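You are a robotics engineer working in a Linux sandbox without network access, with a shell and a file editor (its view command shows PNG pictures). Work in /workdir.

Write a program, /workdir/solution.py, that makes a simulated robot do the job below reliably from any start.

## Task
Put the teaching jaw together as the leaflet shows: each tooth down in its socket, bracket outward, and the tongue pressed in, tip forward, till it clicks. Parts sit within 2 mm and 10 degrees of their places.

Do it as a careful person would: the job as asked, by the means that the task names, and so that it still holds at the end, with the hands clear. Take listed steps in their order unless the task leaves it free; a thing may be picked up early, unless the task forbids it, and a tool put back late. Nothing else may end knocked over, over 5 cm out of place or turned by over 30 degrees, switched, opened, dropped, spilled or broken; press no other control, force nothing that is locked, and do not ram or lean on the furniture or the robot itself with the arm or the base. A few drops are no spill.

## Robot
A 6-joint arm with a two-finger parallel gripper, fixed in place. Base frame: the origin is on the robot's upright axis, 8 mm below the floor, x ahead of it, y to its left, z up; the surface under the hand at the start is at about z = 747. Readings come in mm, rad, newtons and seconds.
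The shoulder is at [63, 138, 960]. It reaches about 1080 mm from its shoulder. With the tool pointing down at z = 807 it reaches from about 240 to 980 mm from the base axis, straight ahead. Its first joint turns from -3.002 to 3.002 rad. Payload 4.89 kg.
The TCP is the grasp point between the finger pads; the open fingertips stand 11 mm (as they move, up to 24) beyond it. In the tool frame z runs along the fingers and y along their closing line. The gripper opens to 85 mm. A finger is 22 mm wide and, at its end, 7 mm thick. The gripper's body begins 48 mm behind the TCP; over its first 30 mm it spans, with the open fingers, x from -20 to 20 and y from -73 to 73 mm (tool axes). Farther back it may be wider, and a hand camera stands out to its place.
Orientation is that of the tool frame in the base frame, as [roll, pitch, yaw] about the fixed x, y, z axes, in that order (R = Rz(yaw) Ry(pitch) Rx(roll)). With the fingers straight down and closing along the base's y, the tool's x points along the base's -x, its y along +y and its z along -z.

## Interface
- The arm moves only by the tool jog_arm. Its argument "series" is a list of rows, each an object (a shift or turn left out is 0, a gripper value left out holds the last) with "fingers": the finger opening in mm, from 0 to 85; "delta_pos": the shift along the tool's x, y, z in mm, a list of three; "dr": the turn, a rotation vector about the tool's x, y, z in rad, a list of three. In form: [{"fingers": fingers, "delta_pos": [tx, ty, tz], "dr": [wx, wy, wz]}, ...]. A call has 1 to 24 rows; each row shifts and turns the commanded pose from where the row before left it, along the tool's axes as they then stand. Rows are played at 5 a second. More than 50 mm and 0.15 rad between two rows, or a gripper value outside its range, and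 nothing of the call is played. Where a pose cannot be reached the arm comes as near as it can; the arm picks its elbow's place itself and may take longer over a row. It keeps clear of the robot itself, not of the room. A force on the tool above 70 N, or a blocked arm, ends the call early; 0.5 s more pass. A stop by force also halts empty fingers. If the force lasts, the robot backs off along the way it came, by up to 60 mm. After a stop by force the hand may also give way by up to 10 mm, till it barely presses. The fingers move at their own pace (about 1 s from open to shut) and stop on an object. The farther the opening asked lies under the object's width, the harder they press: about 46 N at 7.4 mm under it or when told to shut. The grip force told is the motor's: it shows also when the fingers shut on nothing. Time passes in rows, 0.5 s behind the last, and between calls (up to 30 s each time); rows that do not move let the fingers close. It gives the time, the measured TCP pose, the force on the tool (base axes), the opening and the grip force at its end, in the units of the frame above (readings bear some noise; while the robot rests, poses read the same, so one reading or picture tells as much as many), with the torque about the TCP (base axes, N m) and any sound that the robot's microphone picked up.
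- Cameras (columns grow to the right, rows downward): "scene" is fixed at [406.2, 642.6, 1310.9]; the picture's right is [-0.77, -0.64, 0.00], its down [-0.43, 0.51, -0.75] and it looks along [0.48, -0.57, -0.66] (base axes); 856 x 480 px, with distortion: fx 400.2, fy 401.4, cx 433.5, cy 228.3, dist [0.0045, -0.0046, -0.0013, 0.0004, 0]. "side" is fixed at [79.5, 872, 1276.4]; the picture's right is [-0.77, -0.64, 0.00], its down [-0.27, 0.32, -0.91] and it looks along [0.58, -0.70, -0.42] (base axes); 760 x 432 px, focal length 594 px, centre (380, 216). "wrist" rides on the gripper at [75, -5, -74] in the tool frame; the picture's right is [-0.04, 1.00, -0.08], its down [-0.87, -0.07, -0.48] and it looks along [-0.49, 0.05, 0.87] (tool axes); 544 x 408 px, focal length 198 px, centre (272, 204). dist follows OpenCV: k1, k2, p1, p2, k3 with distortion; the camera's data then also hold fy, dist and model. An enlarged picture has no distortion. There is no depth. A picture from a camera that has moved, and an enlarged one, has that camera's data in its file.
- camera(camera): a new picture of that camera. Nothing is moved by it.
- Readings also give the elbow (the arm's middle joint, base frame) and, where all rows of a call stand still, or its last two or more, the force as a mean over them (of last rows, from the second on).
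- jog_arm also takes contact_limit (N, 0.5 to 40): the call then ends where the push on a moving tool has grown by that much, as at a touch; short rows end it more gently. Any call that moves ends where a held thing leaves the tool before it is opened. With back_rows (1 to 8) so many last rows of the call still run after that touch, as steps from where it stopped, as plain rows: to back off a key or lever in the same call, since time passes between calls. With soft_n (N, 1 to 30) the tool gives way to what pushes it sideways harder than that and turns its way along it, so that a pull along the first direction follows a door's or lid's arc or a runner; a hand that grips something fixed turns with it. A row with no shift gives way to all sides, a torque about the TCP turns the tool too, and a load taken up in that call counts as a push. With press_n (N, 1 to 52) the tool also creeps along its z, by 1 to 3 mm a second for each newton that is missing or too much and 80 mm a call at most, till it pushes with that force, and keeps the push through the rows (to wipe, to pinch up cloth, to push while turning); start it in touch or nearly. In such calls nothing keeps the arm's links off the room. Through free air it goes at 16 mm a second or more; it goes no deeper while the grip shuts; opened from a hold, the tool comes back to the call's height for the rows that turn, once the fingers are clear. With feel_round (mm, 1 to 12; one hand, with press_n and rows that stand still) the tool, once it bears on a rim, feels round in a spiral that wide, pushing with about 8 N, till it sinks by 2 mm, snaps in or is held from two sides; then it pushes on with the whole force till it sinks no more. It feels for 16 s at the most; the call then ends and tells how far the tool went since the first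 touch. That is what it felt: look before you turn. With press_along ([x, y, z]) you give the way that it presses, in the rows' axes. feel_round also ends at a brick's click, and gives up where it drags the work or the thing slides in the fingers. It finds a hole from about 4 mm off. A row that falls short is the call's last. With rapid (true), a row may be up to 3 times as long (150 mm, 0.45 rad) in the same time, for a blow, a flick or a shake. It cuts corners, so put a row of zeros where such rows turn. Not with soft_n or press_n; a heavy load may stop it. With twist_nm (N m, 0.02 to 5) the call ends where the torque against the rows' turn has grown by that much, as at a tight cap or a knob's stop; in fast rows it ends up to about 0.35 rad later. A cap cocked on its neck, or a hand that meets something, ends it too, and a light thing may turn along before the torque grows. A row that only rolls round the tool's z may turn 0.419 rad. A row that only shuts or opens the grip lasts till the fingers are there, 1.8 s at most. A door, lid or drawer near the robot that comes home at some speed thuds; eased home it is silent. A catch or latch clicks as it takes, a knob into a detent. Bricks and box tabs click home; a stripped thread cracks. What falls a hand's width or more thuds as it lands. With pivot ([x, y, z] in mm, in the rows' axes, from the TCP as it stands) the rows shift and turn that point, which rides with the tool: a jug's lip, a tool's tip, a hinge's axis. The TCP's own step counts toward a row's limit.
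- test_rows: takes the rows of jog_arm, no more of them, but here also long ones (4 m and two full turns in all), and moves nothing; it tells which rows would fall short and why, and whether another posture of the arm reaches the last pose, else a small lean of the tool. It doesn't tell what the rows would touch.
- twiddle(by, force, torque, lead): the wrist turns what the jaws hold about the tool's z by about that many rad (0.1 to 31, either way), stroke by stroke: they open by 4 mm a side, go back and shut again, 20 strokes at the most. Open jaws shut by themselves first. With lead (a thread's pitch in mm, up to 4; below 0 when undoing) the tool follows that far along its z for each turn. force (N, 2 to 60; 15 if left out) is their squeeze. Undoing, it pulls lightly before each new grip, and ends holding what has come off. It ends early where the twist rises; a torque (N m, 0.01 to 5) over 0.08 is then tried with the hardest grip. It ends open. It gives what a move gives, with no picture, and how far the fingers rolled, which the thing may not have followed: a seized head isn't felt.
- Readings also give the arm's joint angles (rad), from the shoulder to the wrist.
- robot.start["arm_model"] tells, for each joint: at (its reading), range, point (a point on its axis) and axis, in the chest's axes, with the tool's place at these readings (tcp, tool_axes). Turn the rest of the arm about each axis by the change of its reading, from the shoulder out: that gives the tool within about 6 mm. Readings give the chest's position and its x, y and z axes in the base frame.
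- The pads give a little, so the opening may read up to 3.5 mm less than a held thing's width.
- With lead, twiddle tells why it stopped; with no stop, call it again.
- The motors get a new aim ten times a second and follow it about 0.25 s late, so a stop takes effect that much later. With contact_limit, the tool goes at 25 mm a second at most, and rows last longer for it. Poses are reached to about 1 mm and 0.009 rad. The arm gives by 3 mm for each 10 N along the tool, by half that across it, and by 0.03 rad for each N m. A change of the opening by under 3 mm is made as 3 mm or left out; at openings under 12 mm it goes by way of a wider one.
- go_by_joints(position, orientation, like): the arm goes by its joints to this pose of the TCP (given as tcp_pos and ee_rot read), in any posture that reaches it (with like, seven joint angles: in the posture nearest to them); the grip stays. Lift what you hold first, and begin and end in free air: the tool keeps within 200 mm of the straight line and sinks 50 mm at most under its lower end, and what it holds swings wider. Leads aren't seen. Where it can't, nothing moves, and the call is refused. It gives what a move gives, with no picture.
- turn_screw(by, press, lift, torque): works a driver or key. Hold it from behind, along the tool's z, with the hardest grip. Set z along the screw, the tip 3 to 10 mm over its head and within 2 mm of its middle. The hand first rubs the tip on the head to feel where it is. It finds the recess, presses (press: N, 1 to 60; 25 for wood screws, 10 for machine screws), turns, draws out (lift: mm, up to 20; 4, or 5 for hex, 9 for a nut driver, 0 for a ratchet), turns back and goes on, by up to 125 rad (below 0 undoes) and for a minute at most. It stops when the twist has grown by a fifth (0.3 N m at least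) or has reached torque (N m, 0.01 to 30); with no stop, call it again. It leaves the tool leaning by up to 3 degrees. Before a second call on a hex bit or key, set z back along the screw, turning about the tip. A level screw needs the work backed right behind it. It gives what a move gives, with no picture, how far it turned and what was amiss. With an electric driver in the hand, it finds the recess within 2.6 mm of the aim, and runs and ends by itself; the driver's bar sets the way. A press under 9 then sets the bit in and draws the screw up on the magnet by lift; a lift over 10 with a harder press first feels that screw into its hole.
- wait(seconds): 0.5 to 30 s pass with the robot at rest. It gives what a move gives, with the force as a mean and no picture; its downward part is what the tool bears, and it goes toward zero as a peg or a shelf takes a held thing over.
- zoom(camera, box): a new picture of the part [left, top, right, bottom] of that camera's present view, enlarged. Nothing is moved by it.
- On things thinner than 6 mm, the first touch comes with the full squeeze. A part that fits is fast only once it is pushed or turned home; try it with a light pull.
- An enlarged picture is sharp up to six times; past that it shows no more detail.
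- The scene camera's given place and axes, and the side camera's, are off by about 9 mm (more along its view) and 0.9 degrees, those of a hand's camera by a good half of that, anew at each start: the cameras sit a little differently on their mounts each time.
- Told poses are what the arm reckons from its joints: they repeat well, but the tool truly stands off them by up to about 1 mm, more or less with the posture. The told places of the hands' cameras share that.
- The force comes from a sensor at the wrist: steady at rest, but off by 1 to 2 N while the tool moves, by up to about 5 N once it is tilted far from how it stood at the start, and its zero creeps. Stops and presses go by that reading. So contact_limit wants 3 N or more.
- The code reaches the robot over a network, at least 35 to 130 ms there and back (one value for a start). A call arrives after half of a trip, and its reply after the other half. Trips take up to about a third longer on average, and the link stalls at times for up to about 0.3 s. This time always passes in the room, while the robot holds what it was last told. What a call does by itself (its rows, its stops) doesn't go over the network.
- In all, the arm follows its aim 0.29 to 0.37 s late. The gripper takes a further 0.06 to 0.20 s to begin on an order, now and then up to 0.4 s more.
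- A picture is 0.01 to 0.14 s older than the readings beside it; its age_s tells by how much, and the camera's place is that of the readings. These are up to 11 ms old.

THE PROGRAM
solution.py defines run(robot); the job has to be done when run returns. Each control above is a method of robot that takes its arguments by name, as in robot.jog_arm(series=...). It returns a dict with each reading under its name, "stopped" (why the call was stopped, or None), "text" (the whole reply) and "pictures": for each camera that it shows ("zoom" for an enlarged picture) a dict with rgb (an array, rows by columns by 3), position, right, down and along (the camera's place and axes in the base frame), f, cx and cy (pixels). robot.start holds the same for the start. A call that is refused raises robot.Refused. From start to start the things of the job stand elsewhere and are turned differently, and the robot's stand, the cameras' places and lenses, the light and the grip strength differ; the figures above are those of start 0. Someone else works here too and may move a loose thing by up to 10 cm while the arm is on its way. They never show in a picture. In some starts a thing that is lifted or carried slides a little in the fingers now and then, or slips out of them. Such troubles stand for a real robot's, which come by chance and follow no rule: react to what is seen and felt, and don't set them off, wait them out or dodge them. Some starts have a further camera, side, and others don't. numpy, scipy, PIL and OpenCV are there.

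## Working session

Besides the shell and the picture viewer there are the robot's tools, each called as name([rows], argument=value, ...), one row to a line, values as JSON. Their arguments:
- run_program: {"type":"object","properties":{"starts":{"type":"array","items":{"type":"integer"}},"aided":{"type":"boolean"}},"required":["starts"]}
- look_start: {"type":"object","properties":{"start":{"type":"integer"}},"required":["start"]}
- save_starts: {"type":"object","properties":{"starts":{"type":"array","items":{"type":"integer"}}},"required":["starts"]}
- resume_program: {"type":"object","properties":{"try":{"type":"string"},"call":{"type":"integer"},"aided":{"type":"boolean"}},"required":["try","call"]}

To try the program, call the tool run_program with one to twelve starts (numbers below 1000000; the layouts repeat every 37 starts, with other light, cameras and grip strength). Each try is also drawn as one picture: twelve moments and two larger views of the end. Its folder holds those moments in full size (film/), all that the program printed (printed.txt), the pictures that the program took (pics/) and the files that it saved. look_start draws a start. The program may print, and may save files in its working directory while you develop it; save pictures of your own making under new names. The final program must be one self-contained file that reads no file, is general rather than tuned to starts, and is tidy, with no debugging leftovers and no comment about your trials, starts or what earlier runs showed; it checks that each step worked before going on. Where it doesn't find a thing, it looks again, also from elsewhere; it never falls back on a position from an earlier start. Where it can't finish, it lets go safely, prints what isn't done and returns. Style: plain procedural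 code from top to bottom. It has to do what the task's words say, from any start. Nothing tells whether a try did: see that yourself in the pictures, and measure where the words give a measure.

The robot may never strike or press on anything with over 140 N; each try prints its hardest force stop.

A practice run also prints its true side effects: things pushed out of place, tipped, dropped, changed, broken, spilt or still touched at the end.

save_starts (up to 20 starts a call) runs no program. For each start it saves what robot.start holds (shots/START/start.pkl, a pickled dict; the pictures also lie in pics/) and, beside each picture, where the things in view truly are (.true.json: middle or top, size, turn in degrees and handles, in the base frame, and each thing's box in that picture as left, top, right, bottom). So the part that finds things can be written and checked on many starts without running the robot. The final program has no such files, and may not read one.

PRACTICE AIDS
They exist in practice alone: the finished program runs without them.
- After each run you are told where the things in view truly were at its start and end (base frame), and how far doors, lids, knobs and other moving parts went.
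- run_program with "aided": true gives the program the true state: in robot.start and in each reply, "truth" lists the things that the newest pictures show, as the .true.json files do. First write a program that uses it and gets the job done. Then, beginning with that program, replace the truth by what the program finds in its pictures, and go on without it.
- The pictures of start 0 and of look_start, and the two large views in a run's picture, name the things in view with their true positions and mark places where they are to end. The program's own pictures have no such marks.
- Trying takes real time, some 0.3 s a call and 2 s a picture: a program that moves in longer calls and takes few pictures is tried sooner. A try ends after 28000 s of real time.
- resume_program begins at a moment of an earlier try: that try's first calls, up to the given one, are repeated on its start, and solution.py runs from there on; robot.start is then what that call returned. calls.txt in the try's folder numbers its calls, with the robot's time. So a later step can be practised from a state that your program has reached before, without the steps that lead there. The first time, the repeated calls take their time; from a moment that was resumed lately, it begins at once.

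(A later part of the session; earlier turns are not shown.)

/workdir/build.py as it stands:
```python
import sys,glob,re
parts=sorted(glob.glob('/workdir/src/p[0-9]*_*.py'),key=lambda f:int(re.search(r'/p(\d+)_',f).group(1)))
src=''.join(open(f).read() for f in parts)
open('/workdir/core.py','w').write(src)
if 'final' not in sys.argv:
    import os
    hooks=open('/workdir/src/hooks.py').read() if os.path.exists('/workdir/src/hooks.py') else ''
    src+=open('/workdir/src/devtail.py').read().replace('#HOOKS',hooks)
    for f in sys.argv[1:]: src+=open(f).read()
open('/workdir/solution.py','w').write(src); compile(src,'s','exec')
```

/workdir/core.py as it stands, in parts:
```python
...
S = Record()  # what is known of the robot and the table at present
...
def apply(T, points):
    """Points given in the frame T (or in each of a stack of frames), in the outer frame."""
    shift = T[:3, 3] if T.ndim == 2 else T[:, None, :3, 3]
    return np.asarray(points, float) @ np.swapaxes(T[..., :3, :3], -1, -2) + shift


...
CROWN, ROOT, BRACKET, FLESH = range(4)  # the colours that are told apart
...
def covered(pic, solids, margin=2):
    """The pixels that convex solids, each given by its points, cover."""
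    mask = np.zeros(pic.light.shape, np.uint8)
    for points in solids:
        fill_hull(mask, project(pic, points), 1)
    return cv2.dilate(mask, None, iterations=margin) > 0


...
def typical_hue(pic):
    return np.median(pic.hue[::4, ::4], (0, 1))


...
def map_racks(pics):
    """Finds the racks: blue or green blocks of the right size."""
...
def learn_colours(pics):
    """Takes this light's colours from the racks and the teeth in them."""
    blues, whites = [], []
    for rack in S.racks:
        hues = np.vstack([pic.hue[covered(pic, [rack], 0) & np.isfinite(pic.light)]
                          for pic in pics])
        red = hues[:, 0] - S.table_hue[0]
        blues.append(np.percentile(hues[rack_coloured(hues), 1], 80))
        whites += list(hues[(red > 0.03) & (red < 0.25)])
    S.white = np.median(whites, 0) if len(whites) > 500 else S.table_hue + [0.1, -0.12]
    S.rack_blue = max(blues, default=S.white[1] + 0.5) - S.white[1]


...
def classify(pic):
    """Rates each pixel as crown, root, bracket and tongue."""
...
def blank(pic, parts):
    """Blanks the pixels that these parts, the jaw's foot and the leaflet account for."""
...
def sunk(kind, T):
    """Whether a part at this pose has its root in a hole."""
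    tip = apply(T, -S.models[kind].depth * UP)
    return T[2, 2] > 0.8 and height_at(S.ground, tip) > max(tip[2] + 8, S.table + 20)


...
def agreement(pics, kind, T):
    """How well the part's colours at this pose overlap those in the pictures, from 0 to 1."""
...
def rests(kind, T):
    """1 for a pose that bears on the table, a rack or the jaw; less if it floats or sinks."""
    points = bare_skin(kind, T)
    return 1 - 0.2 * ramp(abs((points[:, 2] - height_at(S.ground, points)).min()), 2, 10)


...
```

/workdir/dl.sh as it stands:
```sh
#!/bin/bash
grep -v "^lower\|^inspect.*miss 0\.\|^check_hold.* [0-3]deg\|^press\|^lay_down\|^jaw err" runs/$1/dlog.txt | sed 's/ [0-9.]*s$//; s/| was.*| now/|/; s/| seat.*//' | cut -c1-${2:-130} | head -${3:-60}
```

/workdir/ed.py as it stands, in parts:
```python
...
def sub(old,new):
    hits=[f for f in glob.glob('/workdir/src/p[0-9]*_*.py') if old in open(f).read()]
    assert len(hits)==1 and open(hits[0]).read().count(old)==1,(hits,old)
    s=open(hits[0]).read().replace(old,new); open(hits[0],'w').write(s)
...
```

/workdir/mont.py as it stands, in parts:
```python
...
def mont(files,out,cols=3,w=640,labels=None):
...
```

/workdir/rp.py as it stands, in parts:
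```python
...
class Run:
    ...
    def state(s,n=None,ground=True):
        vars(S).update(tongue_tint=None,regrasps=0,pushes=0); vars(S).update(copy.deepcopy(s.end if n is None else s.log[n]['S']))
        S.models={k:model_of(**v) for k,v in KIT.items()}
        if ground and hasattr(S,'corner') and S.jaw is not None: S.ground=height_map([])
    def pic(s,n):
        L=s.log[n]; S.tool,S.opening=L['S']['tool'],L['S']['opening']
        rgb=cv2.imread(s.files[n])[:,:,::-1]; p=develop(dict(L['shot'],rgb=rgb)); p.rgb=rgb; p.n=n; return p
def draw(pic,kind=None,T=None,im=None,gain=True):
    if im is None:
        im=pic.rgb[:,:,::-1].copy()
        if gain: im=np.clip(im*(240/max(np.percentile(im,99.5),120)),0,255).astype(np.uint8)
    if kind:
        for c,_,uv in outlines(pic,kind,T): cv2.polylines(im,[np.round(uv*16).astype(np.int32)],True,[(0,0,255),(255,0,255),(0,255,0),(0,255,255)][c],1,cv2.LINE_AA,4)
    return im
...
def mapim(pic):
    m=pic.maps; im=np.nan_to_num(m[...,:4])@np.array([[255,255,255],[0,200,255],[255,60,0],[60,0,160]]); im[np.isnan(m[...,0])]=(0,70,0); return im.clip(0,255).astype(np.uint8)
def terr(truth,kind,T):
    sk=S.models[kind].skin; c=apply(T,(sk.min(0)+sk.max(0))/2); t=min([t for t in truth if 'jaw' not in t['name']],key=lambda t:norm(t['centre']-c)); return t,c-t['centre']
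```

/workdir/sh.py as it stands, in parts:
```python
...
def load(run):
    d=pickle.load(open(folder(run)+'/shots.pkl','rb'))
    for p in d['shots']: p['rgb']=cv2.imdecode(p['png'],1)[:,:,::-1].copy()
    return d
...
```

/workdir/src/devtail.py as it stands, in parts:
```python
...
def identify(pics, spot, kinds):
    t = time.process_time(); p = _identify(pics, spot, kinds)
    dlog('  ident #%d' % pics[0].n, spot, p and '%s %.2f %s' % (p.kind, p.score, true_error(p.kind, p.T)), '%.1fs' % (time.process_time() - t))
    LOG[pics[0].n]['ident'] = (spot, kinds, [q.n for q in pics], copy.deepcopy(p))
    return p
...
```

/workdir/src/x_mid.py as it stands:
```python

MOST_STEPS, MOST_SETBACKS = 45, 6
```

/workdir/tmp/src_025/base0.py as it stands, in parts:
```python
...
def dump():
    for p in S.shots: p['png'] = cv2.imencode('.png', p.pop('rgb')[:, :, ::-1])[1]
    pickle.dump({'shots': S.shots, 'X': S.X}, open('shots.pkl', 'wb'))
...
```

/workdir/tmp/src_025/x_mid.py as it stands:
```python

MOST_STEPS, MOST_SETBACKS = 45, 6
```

```bash
cd /workdir && cat mont.py sh.py | head -40; cat > o1.py <<'EOF'
from rp import *
# show the identification pictures and maps:  o1.py RUN n n n
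r=Run(sys.argv[1]); ims=[]
for n in map(int,sys.argv[2:]):
    spot,kinds,idx,old=r.log[n]['ident']; r.state(idx[-1])
    ps=[r.pic(i) for i in idx]
    for p in ps: classify(p); blank(p,S.parts)
    S.surveys=100
    import core
    keep=core.identify
    tried=[]
    bf=core.best_fit
    def spy(*a):
        q=bf(*a); tried.append(q); return q
    core.best_fit=spy; identify(ps,spot,kinds); core.best_fit=bf
    q=max(tried,key=lambda q:q.score) if tried else None
    tr=r.log[n]['truth'] or r.truth
    if q:
        t,d=terr(tr,q.kind,q.T); print(n,q.kind,'%.2f'%q.score,t['name'],d,[round(agreement([p],q.kind,q.T),2) for p in ps],'rests',rests(q.kind,q.T))
    else: print(n,None)
    ims+= [draw(p,q and q.kind,q and q.T) for p in ps]+[mapim(p) for p in ps]
print('white',S.white,'table',S.table_hue,'rack_blue',S.rack_blue)
cv2.imwrite('tmp/a.png',mont([cv2.resize(i,(320,240)) for i in ims],6))
EOF
python3 o1.py 27_30 21 24 30 36 33 2>&1 | tail
```

```text
import sys,cv2,numpy as np
def mont(files,out,cols=3,w=640,labels=None):
    ims=[]
    for i,f in enumerate(files):
        im=cv2.imread(f) if isinstance(f,str) else f
        im=cv2.resize(im,(w,int(im.shape[0]*w/im.shape[1])),interpolation=cv2.INTER_AREA if im.shape[1]>w else cv2.INTER_CUBIC)
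        lab=labels[i] if labels else (f[-28:] if isinstance(f,str) else str(i))
        cv2.putText(im,str(lab),(3,14),0,0.45,(0,255,255),1)
        ims.append(im)
    h=max(i.shape[0] for i in ims)
    ims=[np.pad(i,((0,h-i.shape[0]),(0,0),(0,0))) for i in ims]
    while len(ims)%cols: ims.append(np.zeros_like(ims[0]))
    cv2.imwrite(out,np.vstack([np.hstack(ims[i:i+cols]) for i in range(0,len(ims),cols)]))
if __name__=='__main__':
    mont(sys.argv[4:],sys.argv[1],int(sys.argv[2]),int(sys.argv[3]))
import pickle,cv2,sys,glob,numpy as np
from mont import mont
def folder(run):
    a=str(run).split('_')
    return glob.glob(f'/workdir/runs/{int(a[0]):03d}_'+('start'+a[1] if len(a)>1 else '*'))[0]
def load(run):
    d=pickle.load(open(folder(run)+'/shots.pkl','rb'))
    for p in d['shots']: p['rgb']=cv2.imdecode(p['png'],1)[:,:,::-1].copy()
    return d
if __name__=='__main__':
    ims=[];labs=[]
    for r in sys.argv[1].split(','):
        d=load(r); idx=eval('list(np.r_['+sys.argv[2]+'])')
        ims+=[d['shots'][i]['rgb'][:,:,::-1].copy() for i in idx]; labs+=[f"{r} {i} {d['shots'][i].get('tag')}" for i in idx]
    mont(ims,sys.argv[5] if len(sys.argv)>5 else 'tmp/a.png',int(sys.argv[3]),int(sys.argv[4]),labs)
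    cv2.imwrite('tmp/a.png',mont([cv2.resize(i,(320,240)) for i in ims],6))
                            ~~~~^^^^^^^^^^^^^^^^^^^^^^^^^^^^^^^^^^^^^^^^^^
  File "/workdir/mont.py", line 13, in mont
    cv2.imwrite(out,np.vstack([np.hstack(ims[i:i+cols]) for i in range(0,len(ims),cols)]))
    ~~~~~~~~~~~^^^^^^^^^^^^^^^^^^^^^^^^^^^^^^^^^^^^^^^^^^^^^^^^^^^^^^^^^^^^^^^^^^^^^^^^^^^
cv2.error: OpenCV(4.12.0) :-1: error: (-5:Bad argument) in function 'imwrite'
> Overload resolution failed:
>  - Expected 'filename' to be a str or path-like object
>  - Expected 'filename' to be a str or path-like object
```

```bash
cd /workdir && sed -i "s#^cv2.imwrite('tmp/a.png'.*#mont(ims,'tmp/a.png',6,300)#" o1.py && python3 o1.py 27_30 21 24 30 36 33 2>&1 | tail
```

```text
21 large molar 0.64 large molar [0.9  0.18 0.26] [np.float64(0.8), np.float64(0.52), np.float64(0.59)] rests 1.0
24 canine 0.41 canine tooth [-0.69 -0.49 -0.15] [np.float64(0.41), np.float64(0.35), np.float64(0.44)] rests 1.0
30 incisor 0.39 incisor [-1.07  0.18  0.16] [np.float64(0.3), np.float64(0.43), np.float64(0.41)] rests 1.0
36 small molar 0.58 small molar [ 0.02 -1.89  0.43] [np.float64(0.67), np.float64(0.45), np.float64(0.61)] rests 1.0
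33 premolar 0.72 premolar [-0.69 -0.74  0.71] [np.float64(0.65), np.float64(0.72), np.float64(0.72)] rests 0.9955184780229672
white [-0.02 -0.02] table [-0.16  0.01] rack_blue 0.44073576
```

View /workdir/tmp/a.png

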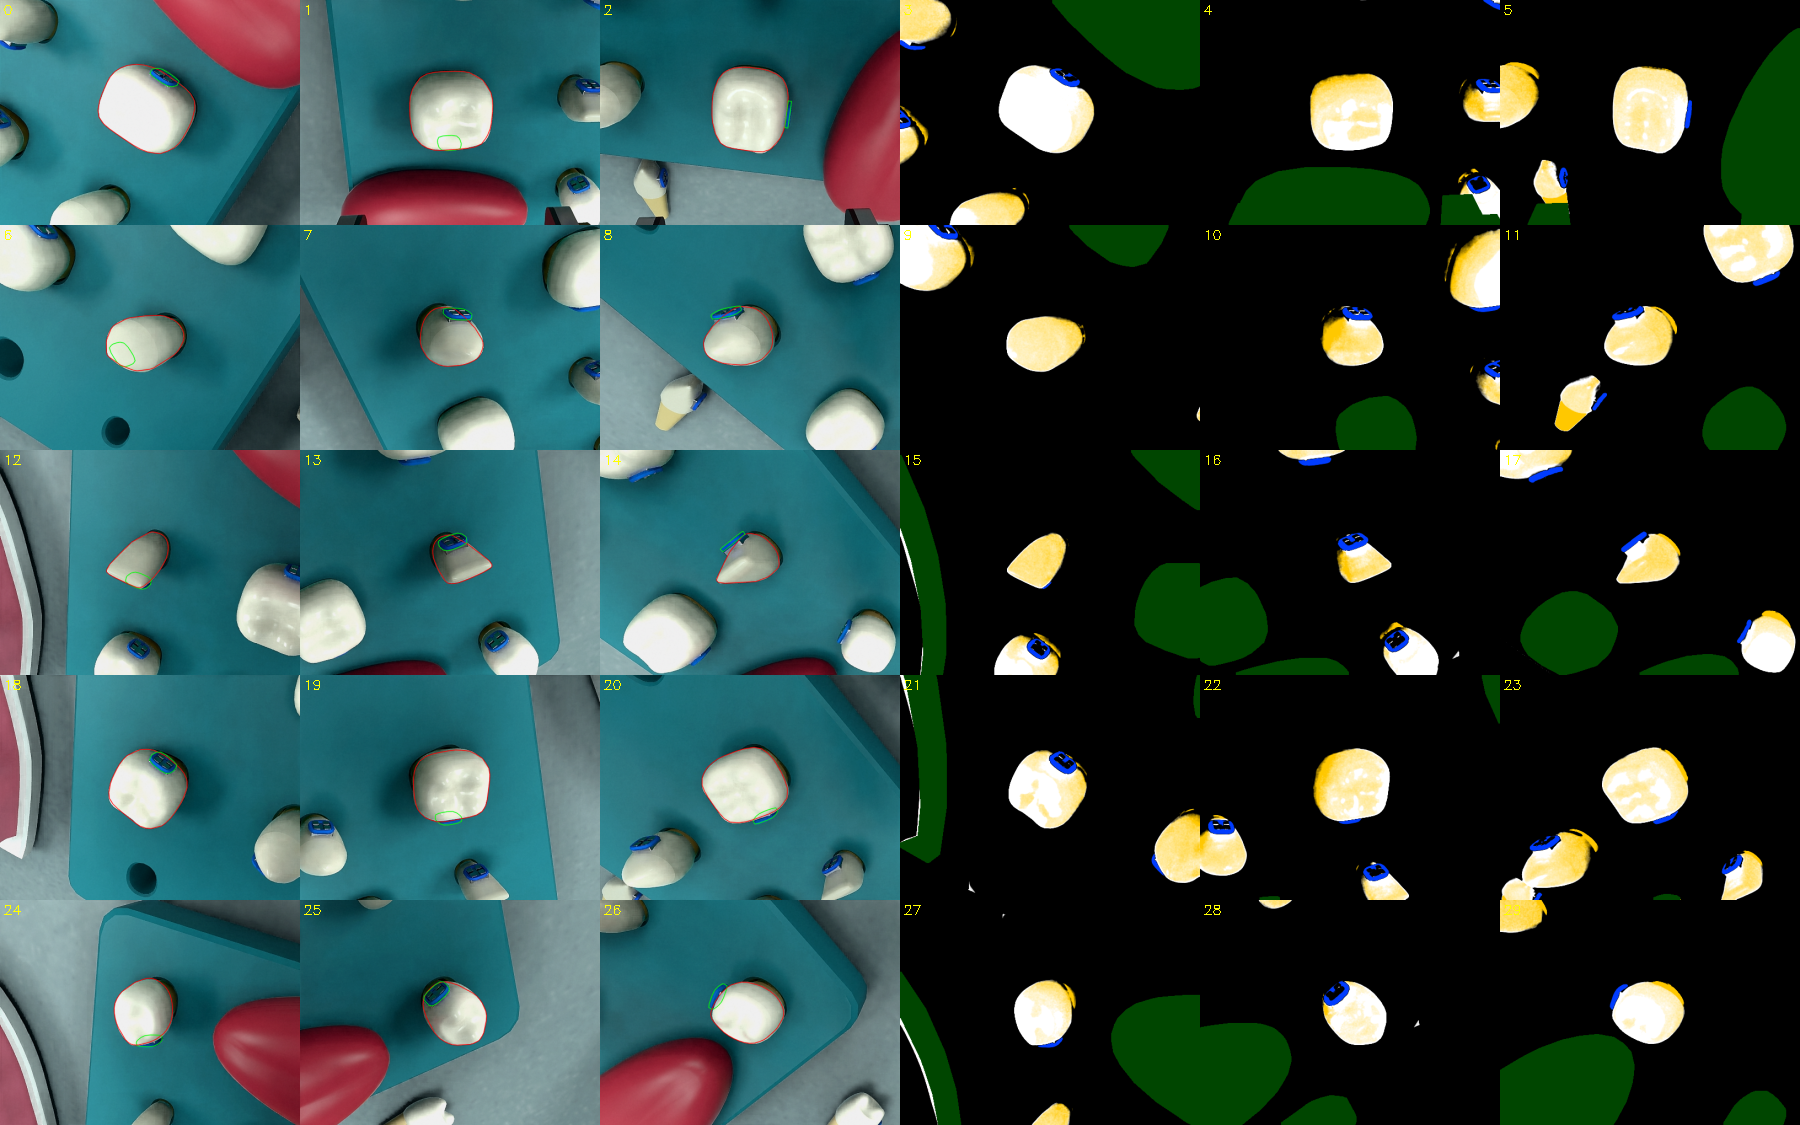

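```bash
cd /workdir && cat > o2.py <<'EOF'
from rp import *
import os
# crown / root hue statistics vs. learnt white
for d in sorted(glob.glob('runs/0*_start*')):
    a=os.path.basename(d); k=int(a[:3])
    if k not in (18,19,25,26,27): continue
    r=Run('%d_%s'%(k,a.split('start')[1]))
    ns=[n for n,L in enumerate(r.log) if 'survey' in L['who'] and 'measure' not in L['who'] and 'close_looks' not in L['who']]
    r.state(ns[5]); pics=[r.pic(n) for n in ns[:6]]; S.table_hue=np.median([typical_hue(p) for p in pics],0); S.racks=[]; map_racks(pics); learn_colours(pics)
    W=[]
    for rack in S.racks:
        for p in pics:
            m=covered(p,[rack],0)&np.isfinite(p.light); h=np.c_[p.hue[m],p.light[m]]; red=h[:,0]-S.table_hue[0]
            W.append(h[(red>0.03)&(red<0.25)])
    W=np.vstack(W); white=S.white; th=S.table_hue
    dim=W[W[:,2]<np.log(208)]
    C=[];R=[]
    for n,L in enumerate(r.log[:ns[6] if len(ns)>6 else 70]):
        if 'ident' in L and L['ident'][3] and L['ident'][3].kind!='tongue':
            spot,kinds,idx,q=L['ident']; r.state(idx[-1])
            for i in idx:
                p=r.pic(i); M=S.models[q.kind]
                c=covered(p,[apply(q.T,(M.pieces[CROWN]-M.middle)*0.8+M.middle)],0)&~covered(p,[apply(q.T,M.pieces[BRACKET])],6)
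                C.append(np.c_[p.hue[c],p.light[c]][::7])
                if not sunk(q.kind,q.T):
                    ro=M.pieces[ROOT]; c=covered(p,[apply(q.T,(ro-ro.mean(0))*0.7+ro.mean(0))],0)&~covered(p,[apply(q.T,M.pieces[CROWN])],4)
                    R.append(np.c_[p.hue[c],p.light[c]][::3])
    C=np.vstack(C); R=np.vstack(R) if R else np.full((1,3),np.nan)
    print(a[1:],'white',white,'dim',np.median(dim[:,:2],0),'%.2f'%(len(dim)/len(W)),'tab',th,'| crown b',np.percentile(C[:,1],[3,25,50,90]),'r %.2f'%np.median(C[:,0]),'| root b',np.percentile(R[:,1],[10,50,95]))
EOF
python3 o2.py
```

```text
18_start0 white [ 0.04 -0.06] dim [ 0.05 -0.05] 0.36 tab [-0.04  0.01] | crown b [-0.1  -0.08 -0.07 -0.05] r 0.06 | root b [-0.36 -0.33 -0.28]
18_start12 white [-0.04  0.  ] dim [-0.08  0.04] 0.16 tab [-0.16  0.09] | crown b [-0.05 -0.03 -0.01  0.  ] r -0.05 | root b [-0.26 -0.18 -0.12]
18_start21 white [ 0.02 -0.13] dim [ 0.01 -0.09] 0.24 tab [-0.06  0.01] | crown b [-0.17 -0.15 -0.14 -0.11] r 0.02 | root b [-0.51 -0.45 -0.37]
18_start3 white [-0.  -0.1] dim [-0.02 -0.08] 0.23 tab [-0.09 -0.  ] | crown b [-0.16 -0.14 -0.13 -0.08] r -0.00 | root b [-0.47 -0.37 -0.31]
19_start11 white [0.01 0.02] dim [0.   0.03] 0.69 tab [-0.1   0.06] | crown b [-0.01  0.    0.01  0.03] r 0.02 | root b [-0.21 -0.19 -0.14]
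19_start15 white [ 0. -0.] dim [-0.01  0.02] 0.20 tab [-0.1   0.09] | crown b [-0.05 -0.03 -0.01  0.01] r 0.03 | root b [-0.27 -0.21 -0.15]
19_start16 white [0.02 0.  ] dim [0.02 0.01] 0.62 tab [-0.03  0.16] | crown b [-0.03 -0.01 -0.    0.03] r 0.02 | root b [-0.26 -0.23 -0.18]
19_start2 white [0.02 0.01] dim [0.01 0.02] 0.46 tab [-0.06  0.18] | crown b [-0.03 -0.01 -0.    0.02] r 0.03 | root b [-0.26 -0.23 -0.18]
19_start20 white [-0.01 -0.01] dim [-0.01 -0.01] 0.96 tab [-0.11  0.07] | crown b [-0.05 -0.02 -0.02 -0.01] r -0.00 | root b [-0.32 -0.23 -0.2 ]
19_start28 white [ 0.02 -0.15] dim [ 0.01 -0.14] 0.41 tab [-0.08 -0.07] | crown b [-0.19 -0.18 -0.16 -0.14] r 0.03 | root b [-0.46 -0.43 -0.39]
19_start29 white [-0.08 -0.12] dim [-0.09 -0.11] 0.38 tab [-0.16 -0.  ] | crown b [-0.16 -0.14 -0.14 -0.11] r -0.08 | root b [-0.46 -0.4  -0.32]
19_start31 white [-0.05  0.02] dim [-0.07  0.04] 0.48 tab [-0.17  0.13] | crown b [-0.01  0.    0.01  0.03] r -0.05 | root b [-0.31 -0.26 -0.22]
19_start33 white [ 0.07 -0.17] dim [ 0.07 -0.15] 0.40 tab [-0.01 -0.05] | crown b [-0.23 -0.21 -0.19 -0.15] r 0.09 | root b [-0.59 -0.53 -0.35]
19_start36 white [ 0.   -0.04] dim [-0.02 -0.04] 0.33 tab [-0.08  0.11] | crown b [-0.08 -0.06 -0.05 -0.02] r 0.01 | root b [-0.32 -0.27 -0.19]
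19_start6 white [-0.01 -0.14] dim [-0.03 -0.12] 0.38 tab [-0.1  -0.03] | crown b [-0.2  -0.17 -0.16 -0.12] r -0.00 | root b [-0.41 -0.37 -0.32]
25_start1 white [-0.01 -0.09] dim [-0.03 -0.07] 0.28 tab [-0.11  0.04] | crown b [-0.14 -0.12 -0.11 -0.07] r -0.01 | root b [-0.46 -0.36 -0.3 ]
25_start10 white [ 0.06 -0.06] dim [ 0.04 -0.05] 0.59 tab [-0.09  0.04] | crown b [-0.11 -0.08 -0.07 -0.05] r 0.06 | root b [-0.39 -0.31 -0.24]
25_start13 white [-0.04 -0.05] dim [-0.06 -0.05] 0.38 tab [-0.12  0.05] | crown b [-0.1  -0.08 -0.07 -0.04] r -0.03 | root b [-0.27 -0.24 -0.21]
25_start4 white [-0.01 -0.14] dim [-0.05 -0.12] 0.27 tab [-0.12 -0.09] | crown b [-0.2  -0.17 -0.17 -0.12] r -0.01 | root b [-0.44 -0.4  -0.34]
25_start5 white [-0.01 -0.12] dim [-0.04 -0.1 ] 0.23 tab [-0.11 -0.02] | crown b [-0.18 -0.16 -0.15 -0.12] r -0.02 | root b [-0.5  -0.4  -0.35]
25_start7 white [ 0.02 -0.08] dim [-0.01 -0.06] 0.40 tab [-0.13  0.05] | crown b [-0.11 -0.09 -0.08 -0.06] r 0.03 | root b [-0.43 -0.38 -0.32]
25_start8 white [-0.03 -0.09] dim [-0.03 -0.08] 0.48 tab [-0.13 -0.  ] | crown b [-0.12 -0.11 -0.1  -0.08] r -0.02 | root b [-0.38 -0.31  0.03]
25_start9 white [-0.   -0.09] dim [-0.02 -0.09] 0.31 tab [-0.1   0.03] | crown b [-0.14 -0.12 -0.11 -0.08] r 0.00 | root b [-0.34 -0.3  -0.27]
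26_start14 white [-0.04 -0.16] dim [-0.06 -0.15] 0.39 tab [-0.14 -0.03] | crown b [-0.21 -0.19 -0.18 -0.15] r -0.04 | root b [-0.49 -0.43 -0.34]
26_start17 white [-0. -0.] dim [-0.02  0.02] 0.38 tab [-0.11  0.09] | crown b [-0.04 -0.02 -0.01  0.02] r -0.00 | root b [-0.32 -0.18 -0.13]
26_start18 white [ 0.08 -0.06] dim [ 0.07 -0.05] 0.46 tab [-0.03 -0.  ] | crown b [-0.1  -0.08 -0.07 -0.05] r 0.10 | root b [-0.35 -0.3  -0.17]
26_start19 white [-0.   -0.03] dim [-0.03 -0.  ] 0.29 tab [-0.13  0.06] | crown b [-0.06 -0.05 -0.04 -0.02] r -0.00 | root b [-0.3  -0.26 -0.16]
26_start22 white [ 0.09 -0.03] dim [ 0.09 -0.03] 1.00 tab [-0.04  0.16] | crown b [-0.07 -0.05 -0.04 -0.01] r 0.10 | root b [-0.33 -0.29 -0.24]
26_start23 white [0.06 0.01] dim [0.06 0.03] 0.38 tab [-0.03  0.12] | crown b [-0.01 -0.    0.    0.02] r 0.08 | root b [-0.23 -0.2  -0.15]
26_start24 white [-0.02  0.  ] dim [-0.05  0.03] 0.24 tab [-0.12  0.13] | crown b [-0.03 -0.01 -0.01  0.01] r -0.03 | root b [-0.23 -0.2  -0.16]
26_start25 white [-0.01 -0.05] dim [-0.03 -0.03] 0.38 tab [-0.11  0.06] | crown b [-0.08 -0.07 -0.06 -0.03] r -0.01 | root b [-0.29 -0.26 -0.21]
27_start20 white [-0.01 -0.01] dim [-0.01 -0.01] 0.96 tab [-0.11  0.07] | crown b [-0.04 -0.02 -0.02  0.  ] r -0.00 | root b [-0.29 -0.23 -0.2 ]
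27_start26 white [ 0.03 -0.11] dim [ 0.02 -0.09] 0.44 tab [-0.07  0.04] | crown b [-0.16 -0.14 -0.12 -0.08] r 0.04 | root b [-0.41 -0.36 -0.28]
27_start27 white [ 0.   -0.07] dim [-0.01 -0.06] 0.54 tab [-0.12  0.1 ] | crown b [-0.12 -0.09 -0.08 -0.05] r 0.01 | root b [-0.49 -0.39 -0.31]
27_start30 white [-0.02 -0.02] dim [-0.07 -0.05] 0.27 tab [-0.16  0.01] | crown b [-0.1  -0.09 -0.07 -0.  ] r -0.02 | root b [-0.3  -0.27 -0.24]
27_start32 white [-0.08 -0.03] dim [-0.11 -0.01] 0.38 tab [-0.23  0.09] | crown b [-0.08 -0.06 -0.05 -0.02] r -0.07 | root b [-0.26 -0.23 -0.2 ]
27_start34 white [ 0.04 -0.08] dim [ 0.04 -0.08] 0.57 tab [-0.06  0.  ] | crown b [-0.11 -0.09 -0.09 -0.07] r 0.05 | root b [-0.36 -0.28 -0.22]
27_start35 white [ 0.04 -0.14] dim [ 0.04 -0.14] 0.67 tab [-0.07 -0.02] | crown b [-0.22 -0.19 -0.17 -0.14] r 0.06 | root b [-0.56 -0.47 -0.34]
27_start6 white [-0.01 -0.14] dim [-0.03 -0.12] 0.38 tab [-0.1  -0.03] | crown b [-0.19 -0.17 -0.16 -0.11] r -0.00 | root b [-0.42 -0.37 -0.32]
```

```bash
cd /workdir && cat > o3.py <<'EOF'
exec(open('o2.py').read().split("    print(a[1:]")[0]+"""    OUT.append((a,W[::3],C[::5],R[::3],white,th))
""" .replace("OUT","globals().setdefault('OUT',[])"))
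pickle.dump(OUT,open('tmp/hues.pkl','wb'))
EOF
python3 o3.py; cat > o4.py <<'EOF'
import pickle,numpy as np
np.set_printoptions(precision=3,suppress=True,linewidth=200)
O=pickle.load(open('tmp/hues.pkl','rb'))
for pc in (10,15,20,30,50):
    d=np.array([np.percentile(C[:,1],25)-np.percentile(W[:,1],pc) for a,W,C,R,w,t in O])
    e=np.array([np.percentile(R[:,1],80)-np.percentile(W[:,1],pc) for a,W,C,R,w,t in O])
    print(pc,'crown25',d.mean().round(3),d.std().round(3),d.min().round(3),d.max().round(3),'root80',e.mean().round(3),e.max().round(3))
d=np.array([np.median(C[:,0])-np.median(W[:,0]) for a,W,C,R,w,t in O]); print(d.mean(),d.std(),d.min(),d.max())
a,W,C,R,w,t=[o for o in O if '027_start30' in o[0]][0]
print(np.exp(np.percentile(W[:,2],[10,30,50,70,90,99]))-8)
EOF
python3 o4.py
```

```text
10 crown25 -0.004 0.004 -0.015 0.007 root80 -0.193 -0.128
15 crown25 -0.008 0.004 -0.022 -0.001 root80 -0.197 -0.137
20 crown25 -0.011 0.005 -0.028 -0.003 root80 -0.2 -0.143
30 crown25 -0.016 0.006 -0.032 -0.006 root80 -0.205 -0.147
50 crown25 -0.025 0.01 -0.063 -0.009 root80 -0.214 -0.148
0.0057452763 0.007889686 -0.011876106 0.02549243
[147.327 207.443 246.983 254.386 254.873 254.997]
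```

```bash
cd /workdir && cat ed.py && python3 - <<'EOF'
from ed import *
sub('''    S.white = np.median(whites, 0) if len(whites) > 500 else S.table_hue + [0.1, -0.12]
''','''    S.white = S.table_hue + [0.1, -0.12]
    if len(whites) > 500:  # glare and the rack's colour only ever make a crown look bluer
        S.white = np.percentile(whites, [50, 15], 0).diagonal() + [0, 0.012]
''')
EOF
python3 build.py src/x_mid.py; python3 m6.py 27_30 18_12 26_17; ./dl.sh 027_start26 220 150 | tail -60
```

```text
import glob,re
def sub(old,new):
    hits=[f for f in glob.glob('/workdir/src/p[0-9]*_*.py') if old in open(f).read()]
    assert len(hits)==1 and open(hits[0]).read().count(old)==1,(hits,old)
    s=open(hits[0]).read().replace(old,new); open(hits[0],'w').write(s)
def func(name,new):
    """replace a whole top-level function"""
    for f in glob.glob('/workdir/src/p[0-9]*_*.py'):
        s=open(f).read(); m=re.search(r'^def %s\(.*?(?=^\S|\Z)'%name,s.replace('\ndef %s('%name,'\ndef %s('%name),re.S|re.M)
        if m:
            open(f,'w').write(s[:m.start()]+(new.strip('\n')+'\n\n\n' if new else '')+s[m.end():]); return
    raise KeyError(name)
27_30 [(array([678., 627.]), np.float64(249.0), np.float64(157.0)), (array([654., 167.]), np.float64(248.0), np.float64(156.0))] 0.49
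   tongu 0.93(0.93) 0.7 y0; large 0.91(0.64) 1.1 y0; canin 0.81(None) 1.1 y0; incis 0.85(None) 1.3 y1; premo 0.89(0.72) 1.3 y0; small 0.88(None) 1.6 y0; premo 0.90(0.84) 0.9 y0; small 0.90(0.78) 2.0 y0; incis 0.86(0.68) 1.0 y0; incis 0.83(None) 0.6 y0; canin 0.88(0.74) 0.8 y-1; premo 0.89(0.85) 1.2 y0; None[618. 333. 812.](None)
18_12 [(array([781., 463.]), np.float64(155.0), np.float64(248.0)), (array([754.,  -6.]), np.float64(248.0), np.float64(155.0))] 0.34
insert c152 #67 seat 13 lean 0 rel [-0.1 -0.3  4.3] 0deg
best_grasp c167 #72 large molar [540.9 450.4 766.1] tilt 1: cost 0.2 lean 0 w 31.2 +14 y[0. 1. 0.] z[-0.  0. -1.] at [-0.2 -0.6  2.5]
insert c173 #73 seat 10 lean 0 rel [ 0.4 -0.4  4.8] 0deg
best_grasp c187 #78 large molar [771.2  70.8 775.8] tilt 4: cost 1.1 lean 0 w 31.3 +8 y[-0. -1. -0.] z[-0.1  0.  -1. ] at [-3.7 -0.5  0.8]
insert c193 #79 seat 11 lean 3 rel [0.1 0.3 5.3] 0deg
best_grasp c207 #84 premolar [575.2 216.4 740.3] tilt 79: cost 2.6 lean 54 w 24.8 +14 y[-0.1  1.  -0. ] z[ 0.4  0.  -0.9] at [-0.4 -0.7  5.6]
insert c213 #85 seat 6 lean 24 rel [0.3 0.3 5.9] 0deg
best_grasp c228 #90 premolar [839.3 197.6 740.3] tilt 81: cost 7.8 lean 22 w 23.5 +6 y[-0.1  1.   0.2] z[ 0.8  0.1 -0.5] at [ 5.5 -1.6 21.7]
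insert c234 #91 seat 8 lean 58 rel [ 0.6 -0.3  4.4] 0deg
best_grasp c249 #96 premolar [825.8 518.8 774.7] tilt 2: cost 0.4 lean 11 w 24.6 +14 y[-0. -1. -0.] z[ 0.2  0.  -1. ] at [ 1.2 -0.5  4.2]
insert c255 #97 seat 7 lean 10 rel [-0.9 -0.   4.2] 0deg
best_grasp c269 #102 premolar [777.7 585.3 775.7] tilt 1: cost 1.6 lean 11 w 24.6 +14 y[ 0. -1. -0.] z[-0.2  0.  -1. ] at [-1.2 -0.5  4.2]
insert c275 #103 seat 9 lean 10 rel [-0.1  0.3  8.7] 0deg
best_grasp c289 #108 canine [714.4  75.3 779. ] tilt 1: cost 1.5 lean 0 w 23.1 +14 y[ 0. -1.  0.] z[-0. -0. -1.] at [-3.  -0.9  8. ]
insert c295 #109 seat 4 lean 0 rel [0.2 0.  4.8] 0deg
best_grasp c310 #114 canine [834.2 577.  779.4] tilt 1: cost 2.5 lean 11 w 20.4 +14 y[-1.  0.  0.] z[-0.   0.2 -1. ] at [-0.   1.3 13.8]
insert c316 #115 seat 5 lean 10 rel [-0.2 -0.1 16.8] 0deg
inspect c324 #117 miss 1.0 score 0.65 [ 1.  -0.7  0.4] 5deg | seen  d[ 1.3 -0.9 -0.8] tilt 5/0 yaw 1 
best_grasp c330 #120 incisor [602.3 177.3 737.7] tilt 82: cost 5.1 lean 22 w 19.0 +14 y[0.1 1.  0.2] z[ 0.9  0.  -0.5] at [ 0.3 -1.2  9.3]
insert c336 #121 seat 2 lean 62 rel [ 0.5 -0.4  8.7] 0deg
best_grasp c350 #126 incisor [618.7 434.2 737.3] tilt 83: cost 4.2 lean 44 w 19.0 +14 y[0.1 0.9 0.3] z[ 0.6  0.2 -0.7] at [-2.2  0.9  4.4]
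check_hold c357 #127 [ 0.6  0.4 -1.2] 6deg |  d[-0.5 -0.1 -0.2] tilt 6/10 yaw -1 | open 17.1
insert c356 #127 seat 0 lean 41 rel [-1.1  0.1  8.4] 0deg
best_grasp c370 #132 incisor [794.1 668.6 737.7] tilt 82: cost 7.1 lean 22 w 19.4 +14 y[-0.2  0.9  0.3] z[ 0.8  0.4 -0.5] at [ 1.1 -0.6  9. ]
  ! insert c377 #133 stopped in row 5: the held thing left the tool; the commanded pose is now the measured one
  ident #140 [798.4 690.2 741.9] incisor 0.83  d[ 0.3  1.  -0.4] tilt 82/83 
survey c382 #134 lack [0, 0, 0, 0, 0, 0] racks 2
best_grasp c400 #143 incisor [788.1 689.8 737.1] tilt 82: cost 3.6 lean 54 w 19.1 +14 y[0.1 1.  0.2] z[ 0.5  0.1 -0.9] at [-3.5  0.2  3.8]
insert c407 #144 seat 1 lean 30 rel [-0.2 -0.1  5. ] 0deg
best_grasp c422 #149 incisor [776.1 129.5 776.9] tilt 2: cost 3.0 lean 11 w 15.9 +14 y[-1.  0.  0.] z[-0.   0.2 -1. ] at [-0.2 -5.7 17.6]
insert c428 #150 seat 3 lean 9 rel [ 0.   0.4 16.6] 0deg
best_grasp c442 #155 tongue [830.5  62.  775.9] tilt 0: cost 0.9 lean 0 w 51.7 +14 y[1. 0. 0.] z[ 0.  0. -1.] at [0.  7.  5.2]
  ! insert c449 #156 stopped in row 5: the held thing left the tool; the commanded pose is now the measured one
  ident #163 [902.1  38.8 742.4] tongue 0.87  d[-1.3  0.3 -0.7] tilt 91/91 
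survey c454 #157 lack [0, 0, 0, 0, 0, 0] racks 2
best_grasp c472 #166 tongue [899.4  36.8 753.1] tilt 92: cost 16.5 lean 22 w 48.1 +14 y[-0.1 -0.6  0.8] z[ 0.9 -0.4 -0.2] at [10.8 15.7  9.5]
best_push c472 #166 lean 0 shift [ 14.  -60.4   0. ] from [899.4  36.8 753.1]
  ident #166 [907.8   0.5 753.1] tongue 0.87  d[-1.   1.1 -0.8] tilt 91/91 
best_grasp c483 #169 tongue [914.9  -0.8 753.1] tilt 91: cost 15.0 lean 54 w 50.2 +14 y[ 0.2  0.8 -0.6] z[ 0.5 -0.6 -0.6] at [ 3.1 17.3  8.3]
  ! pick c483 #169 the fingers missed the tongue
  ident #177 [924.3  -4.8 742.4] tongue 0.89  d[-1.4  1.3 -1. ] tilt 90/91 
survey c493 #171 lack [0, 0, 0, 0, 0, 0] racks 2
best_grasp c512 #180 tongue [923.9   1.5 753. ] tilt 90: cost 15.3 lean 33 w 48.0 +14 y[ 0.1  0.6 -0.8] z[ 0.8 -0.6 -0.3] at [13.2 14.1  8.6]
  ! pick c512 #180 the fingers missed the tongue
  ident #188 [938.   -6.2 741.8] tongue 0.90  d[-0.6  1.1 -0.8] tilt 90/91 
survey c522 #182 lack [0, 0, 0, 0, 0, 0] racks 2
best_grasp c541 #191 tongue [932.6  -1.7 753.2] tilt 91: cost 16.4 lean 33 w 48.0 +14 y[ 0.1  0.6 -0.8] z[ 0.8 -0.6 -0.3] at [ 5.4 15.6  8.6]
  ! pick c541 #191 the fingers missed the tongue
  ident #199 [937.2  -5.6 742. ] tongue 0.85  d[-1.6  2.3 -2.8] tilt 38/91 
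survey c551 #193 lack [0, 0, 0, 0, 0, 0] racks 2
best_grasp c570 #202 tongue [941.8 -10.  754.6] tilt 39: cost 12.3 lean 11 w 49.1 +14 y[ 0.8 -0.  -0.6] z[-0.6 -0.3 -0.8] at [-6.9  0.8  0.8]
  ident #203 [941.8 -10.  754.6] tongue 0.85  d[-1.7  2.7 -2.7] tilt 43/91 
  ! pick c570 #202 the fingers missed the tongue
  ident #213 [940.5 -13.3 741.5] tongue 0.79  d[-1.4  1.2 -3.1] tilt 29/91 
survey c587 #207 lack [0, 0, 0, 0, 0, 0] racks 2
best_grasp c606 #216 tongue [941.1  -9.3 754.6] tilt 30: cost 11.4 lean 11 w 51.1 +14 y[-0.9  0.   0.5] z[-0.5 -0.3 -0.8] at [-3.5 11.6  3.4]
  ident #217 [941.1  -9.3 754.6] tongue 0.80  d[-1.5  1.1 -3.1] tilt 31/91 
  ! pick c606 #216 the fingers missed the tongue
FINAL worst mm, yaw, tilt [371.8  63.   91. ]
cpu 95 pics 221 calls 624Traceback (most recent call last):
  File "/workdir/m6.py", line 14, in <module>
    for p in ps: classify(p); blank(p,S.parts)
                              ~~~~~^^^^^^^^^^^
  File "/workdir/core.py", line 831, in blank
    stand = apply(S.leaflet.T, np.vstack([side, side * [1, -1, 1]]) * S.leaflet.size)
                               ~~~~~~~~~~~~~~~~~~~~~~~~~~~~~~~~~~~~~^~~~~~~~~~~~~~~~
ValueError: operands could not be broadcast together with shapes (6,3) (2,) 
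```

```bash
cd /workdir && python3 o1.py 27_26 163 166 177 199 213; python3 - <<'EOF'
from rp import *
r=Run('27_26')
for n in (155,163,166,177,188,199,213):
    print(n,[ (t['centre'],t['size'],t['yaw'],t['tilt'],t.get('foot_top_z')) for t in r.log[n]['truth'] if 'tongue' in t['name']])
print([t for t in r.log[163]['truth'] if 'tongue' in t['name']]); r.state(163); print(S.table,S.size)
EOF
```

```text
163 tongue 0.87 model tongue [-1.31  0.25 -0.75] [np.float64(0.82), np.float64(0.86), np.float64(0.77)] rests 1.0
166 tongue 0.87 model tongue [-0.96  1.1  -0.75] [np.float64(0.78), np.float64(0.88), np.float64(0.81)] rests 1.0
177 tongue 0.89 model tongue [-1.44  1.34 -0.98] [np.float64(0.86), np.float64(0.87), np.float64(0.8)] rests 1.0
199 tongue 0.85 model tongue [-1.62  2.25 -2.78] [np.float64(0.79), np.float64(0.87), np.float64(0.77)] rests 1.0
213 tongue 0.79 model tongue [-1.38  1.25 -3.14] [np.float64(0.78), np.float64(0.66), np.float64(0.85)] rests 1.0
white [ 0.03 -0.11] table [-0.07  0.04] rack_blue 0.45421553
155 [([831.0, 62.0, 771.0], [52.0, 90.0, 38.0], 175.0, 0, [752.0, 791.0])]
163 [([905.0, 36.0, 754.0], [52.0, 90.0, 38.0], -91.0, 91, [719.0, 788.0])]
166 [([920.0, -3.0, 754.0], [52.0, 90.0, 38.0], -98.0, 91, [719.0, 788.0])]
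177 [([929.0, -2.0, 754.0], [52.0, 90.0, 38.0], -114.0, 91, [719.0, 788.0])]
188 [([936.0, -6.0, 754.0], [52.0, 90.0, 38.0], -132.0, 91, [719.0, 788.0])]
199 [([942.0, -10.0, 754.0], [52.0, 90.0, 38.0], -148.0, 91, [719.0, 788.0])]
213 [([941.0, -9.0, 754.0], [52.0, 90.0, 38.0], -149.0, 91, [719.0, 788.0])]
[{'name': 'model tongue', 'centre': [905.0, 36.0, 754.0], 'size': [52.0, 90.0, 38.0], 'yaw': -91.0, 'tilt': 91, 'foot_top_z': [719.0, 788.0]}]
730.4590253573649 0.9447545639145394
```

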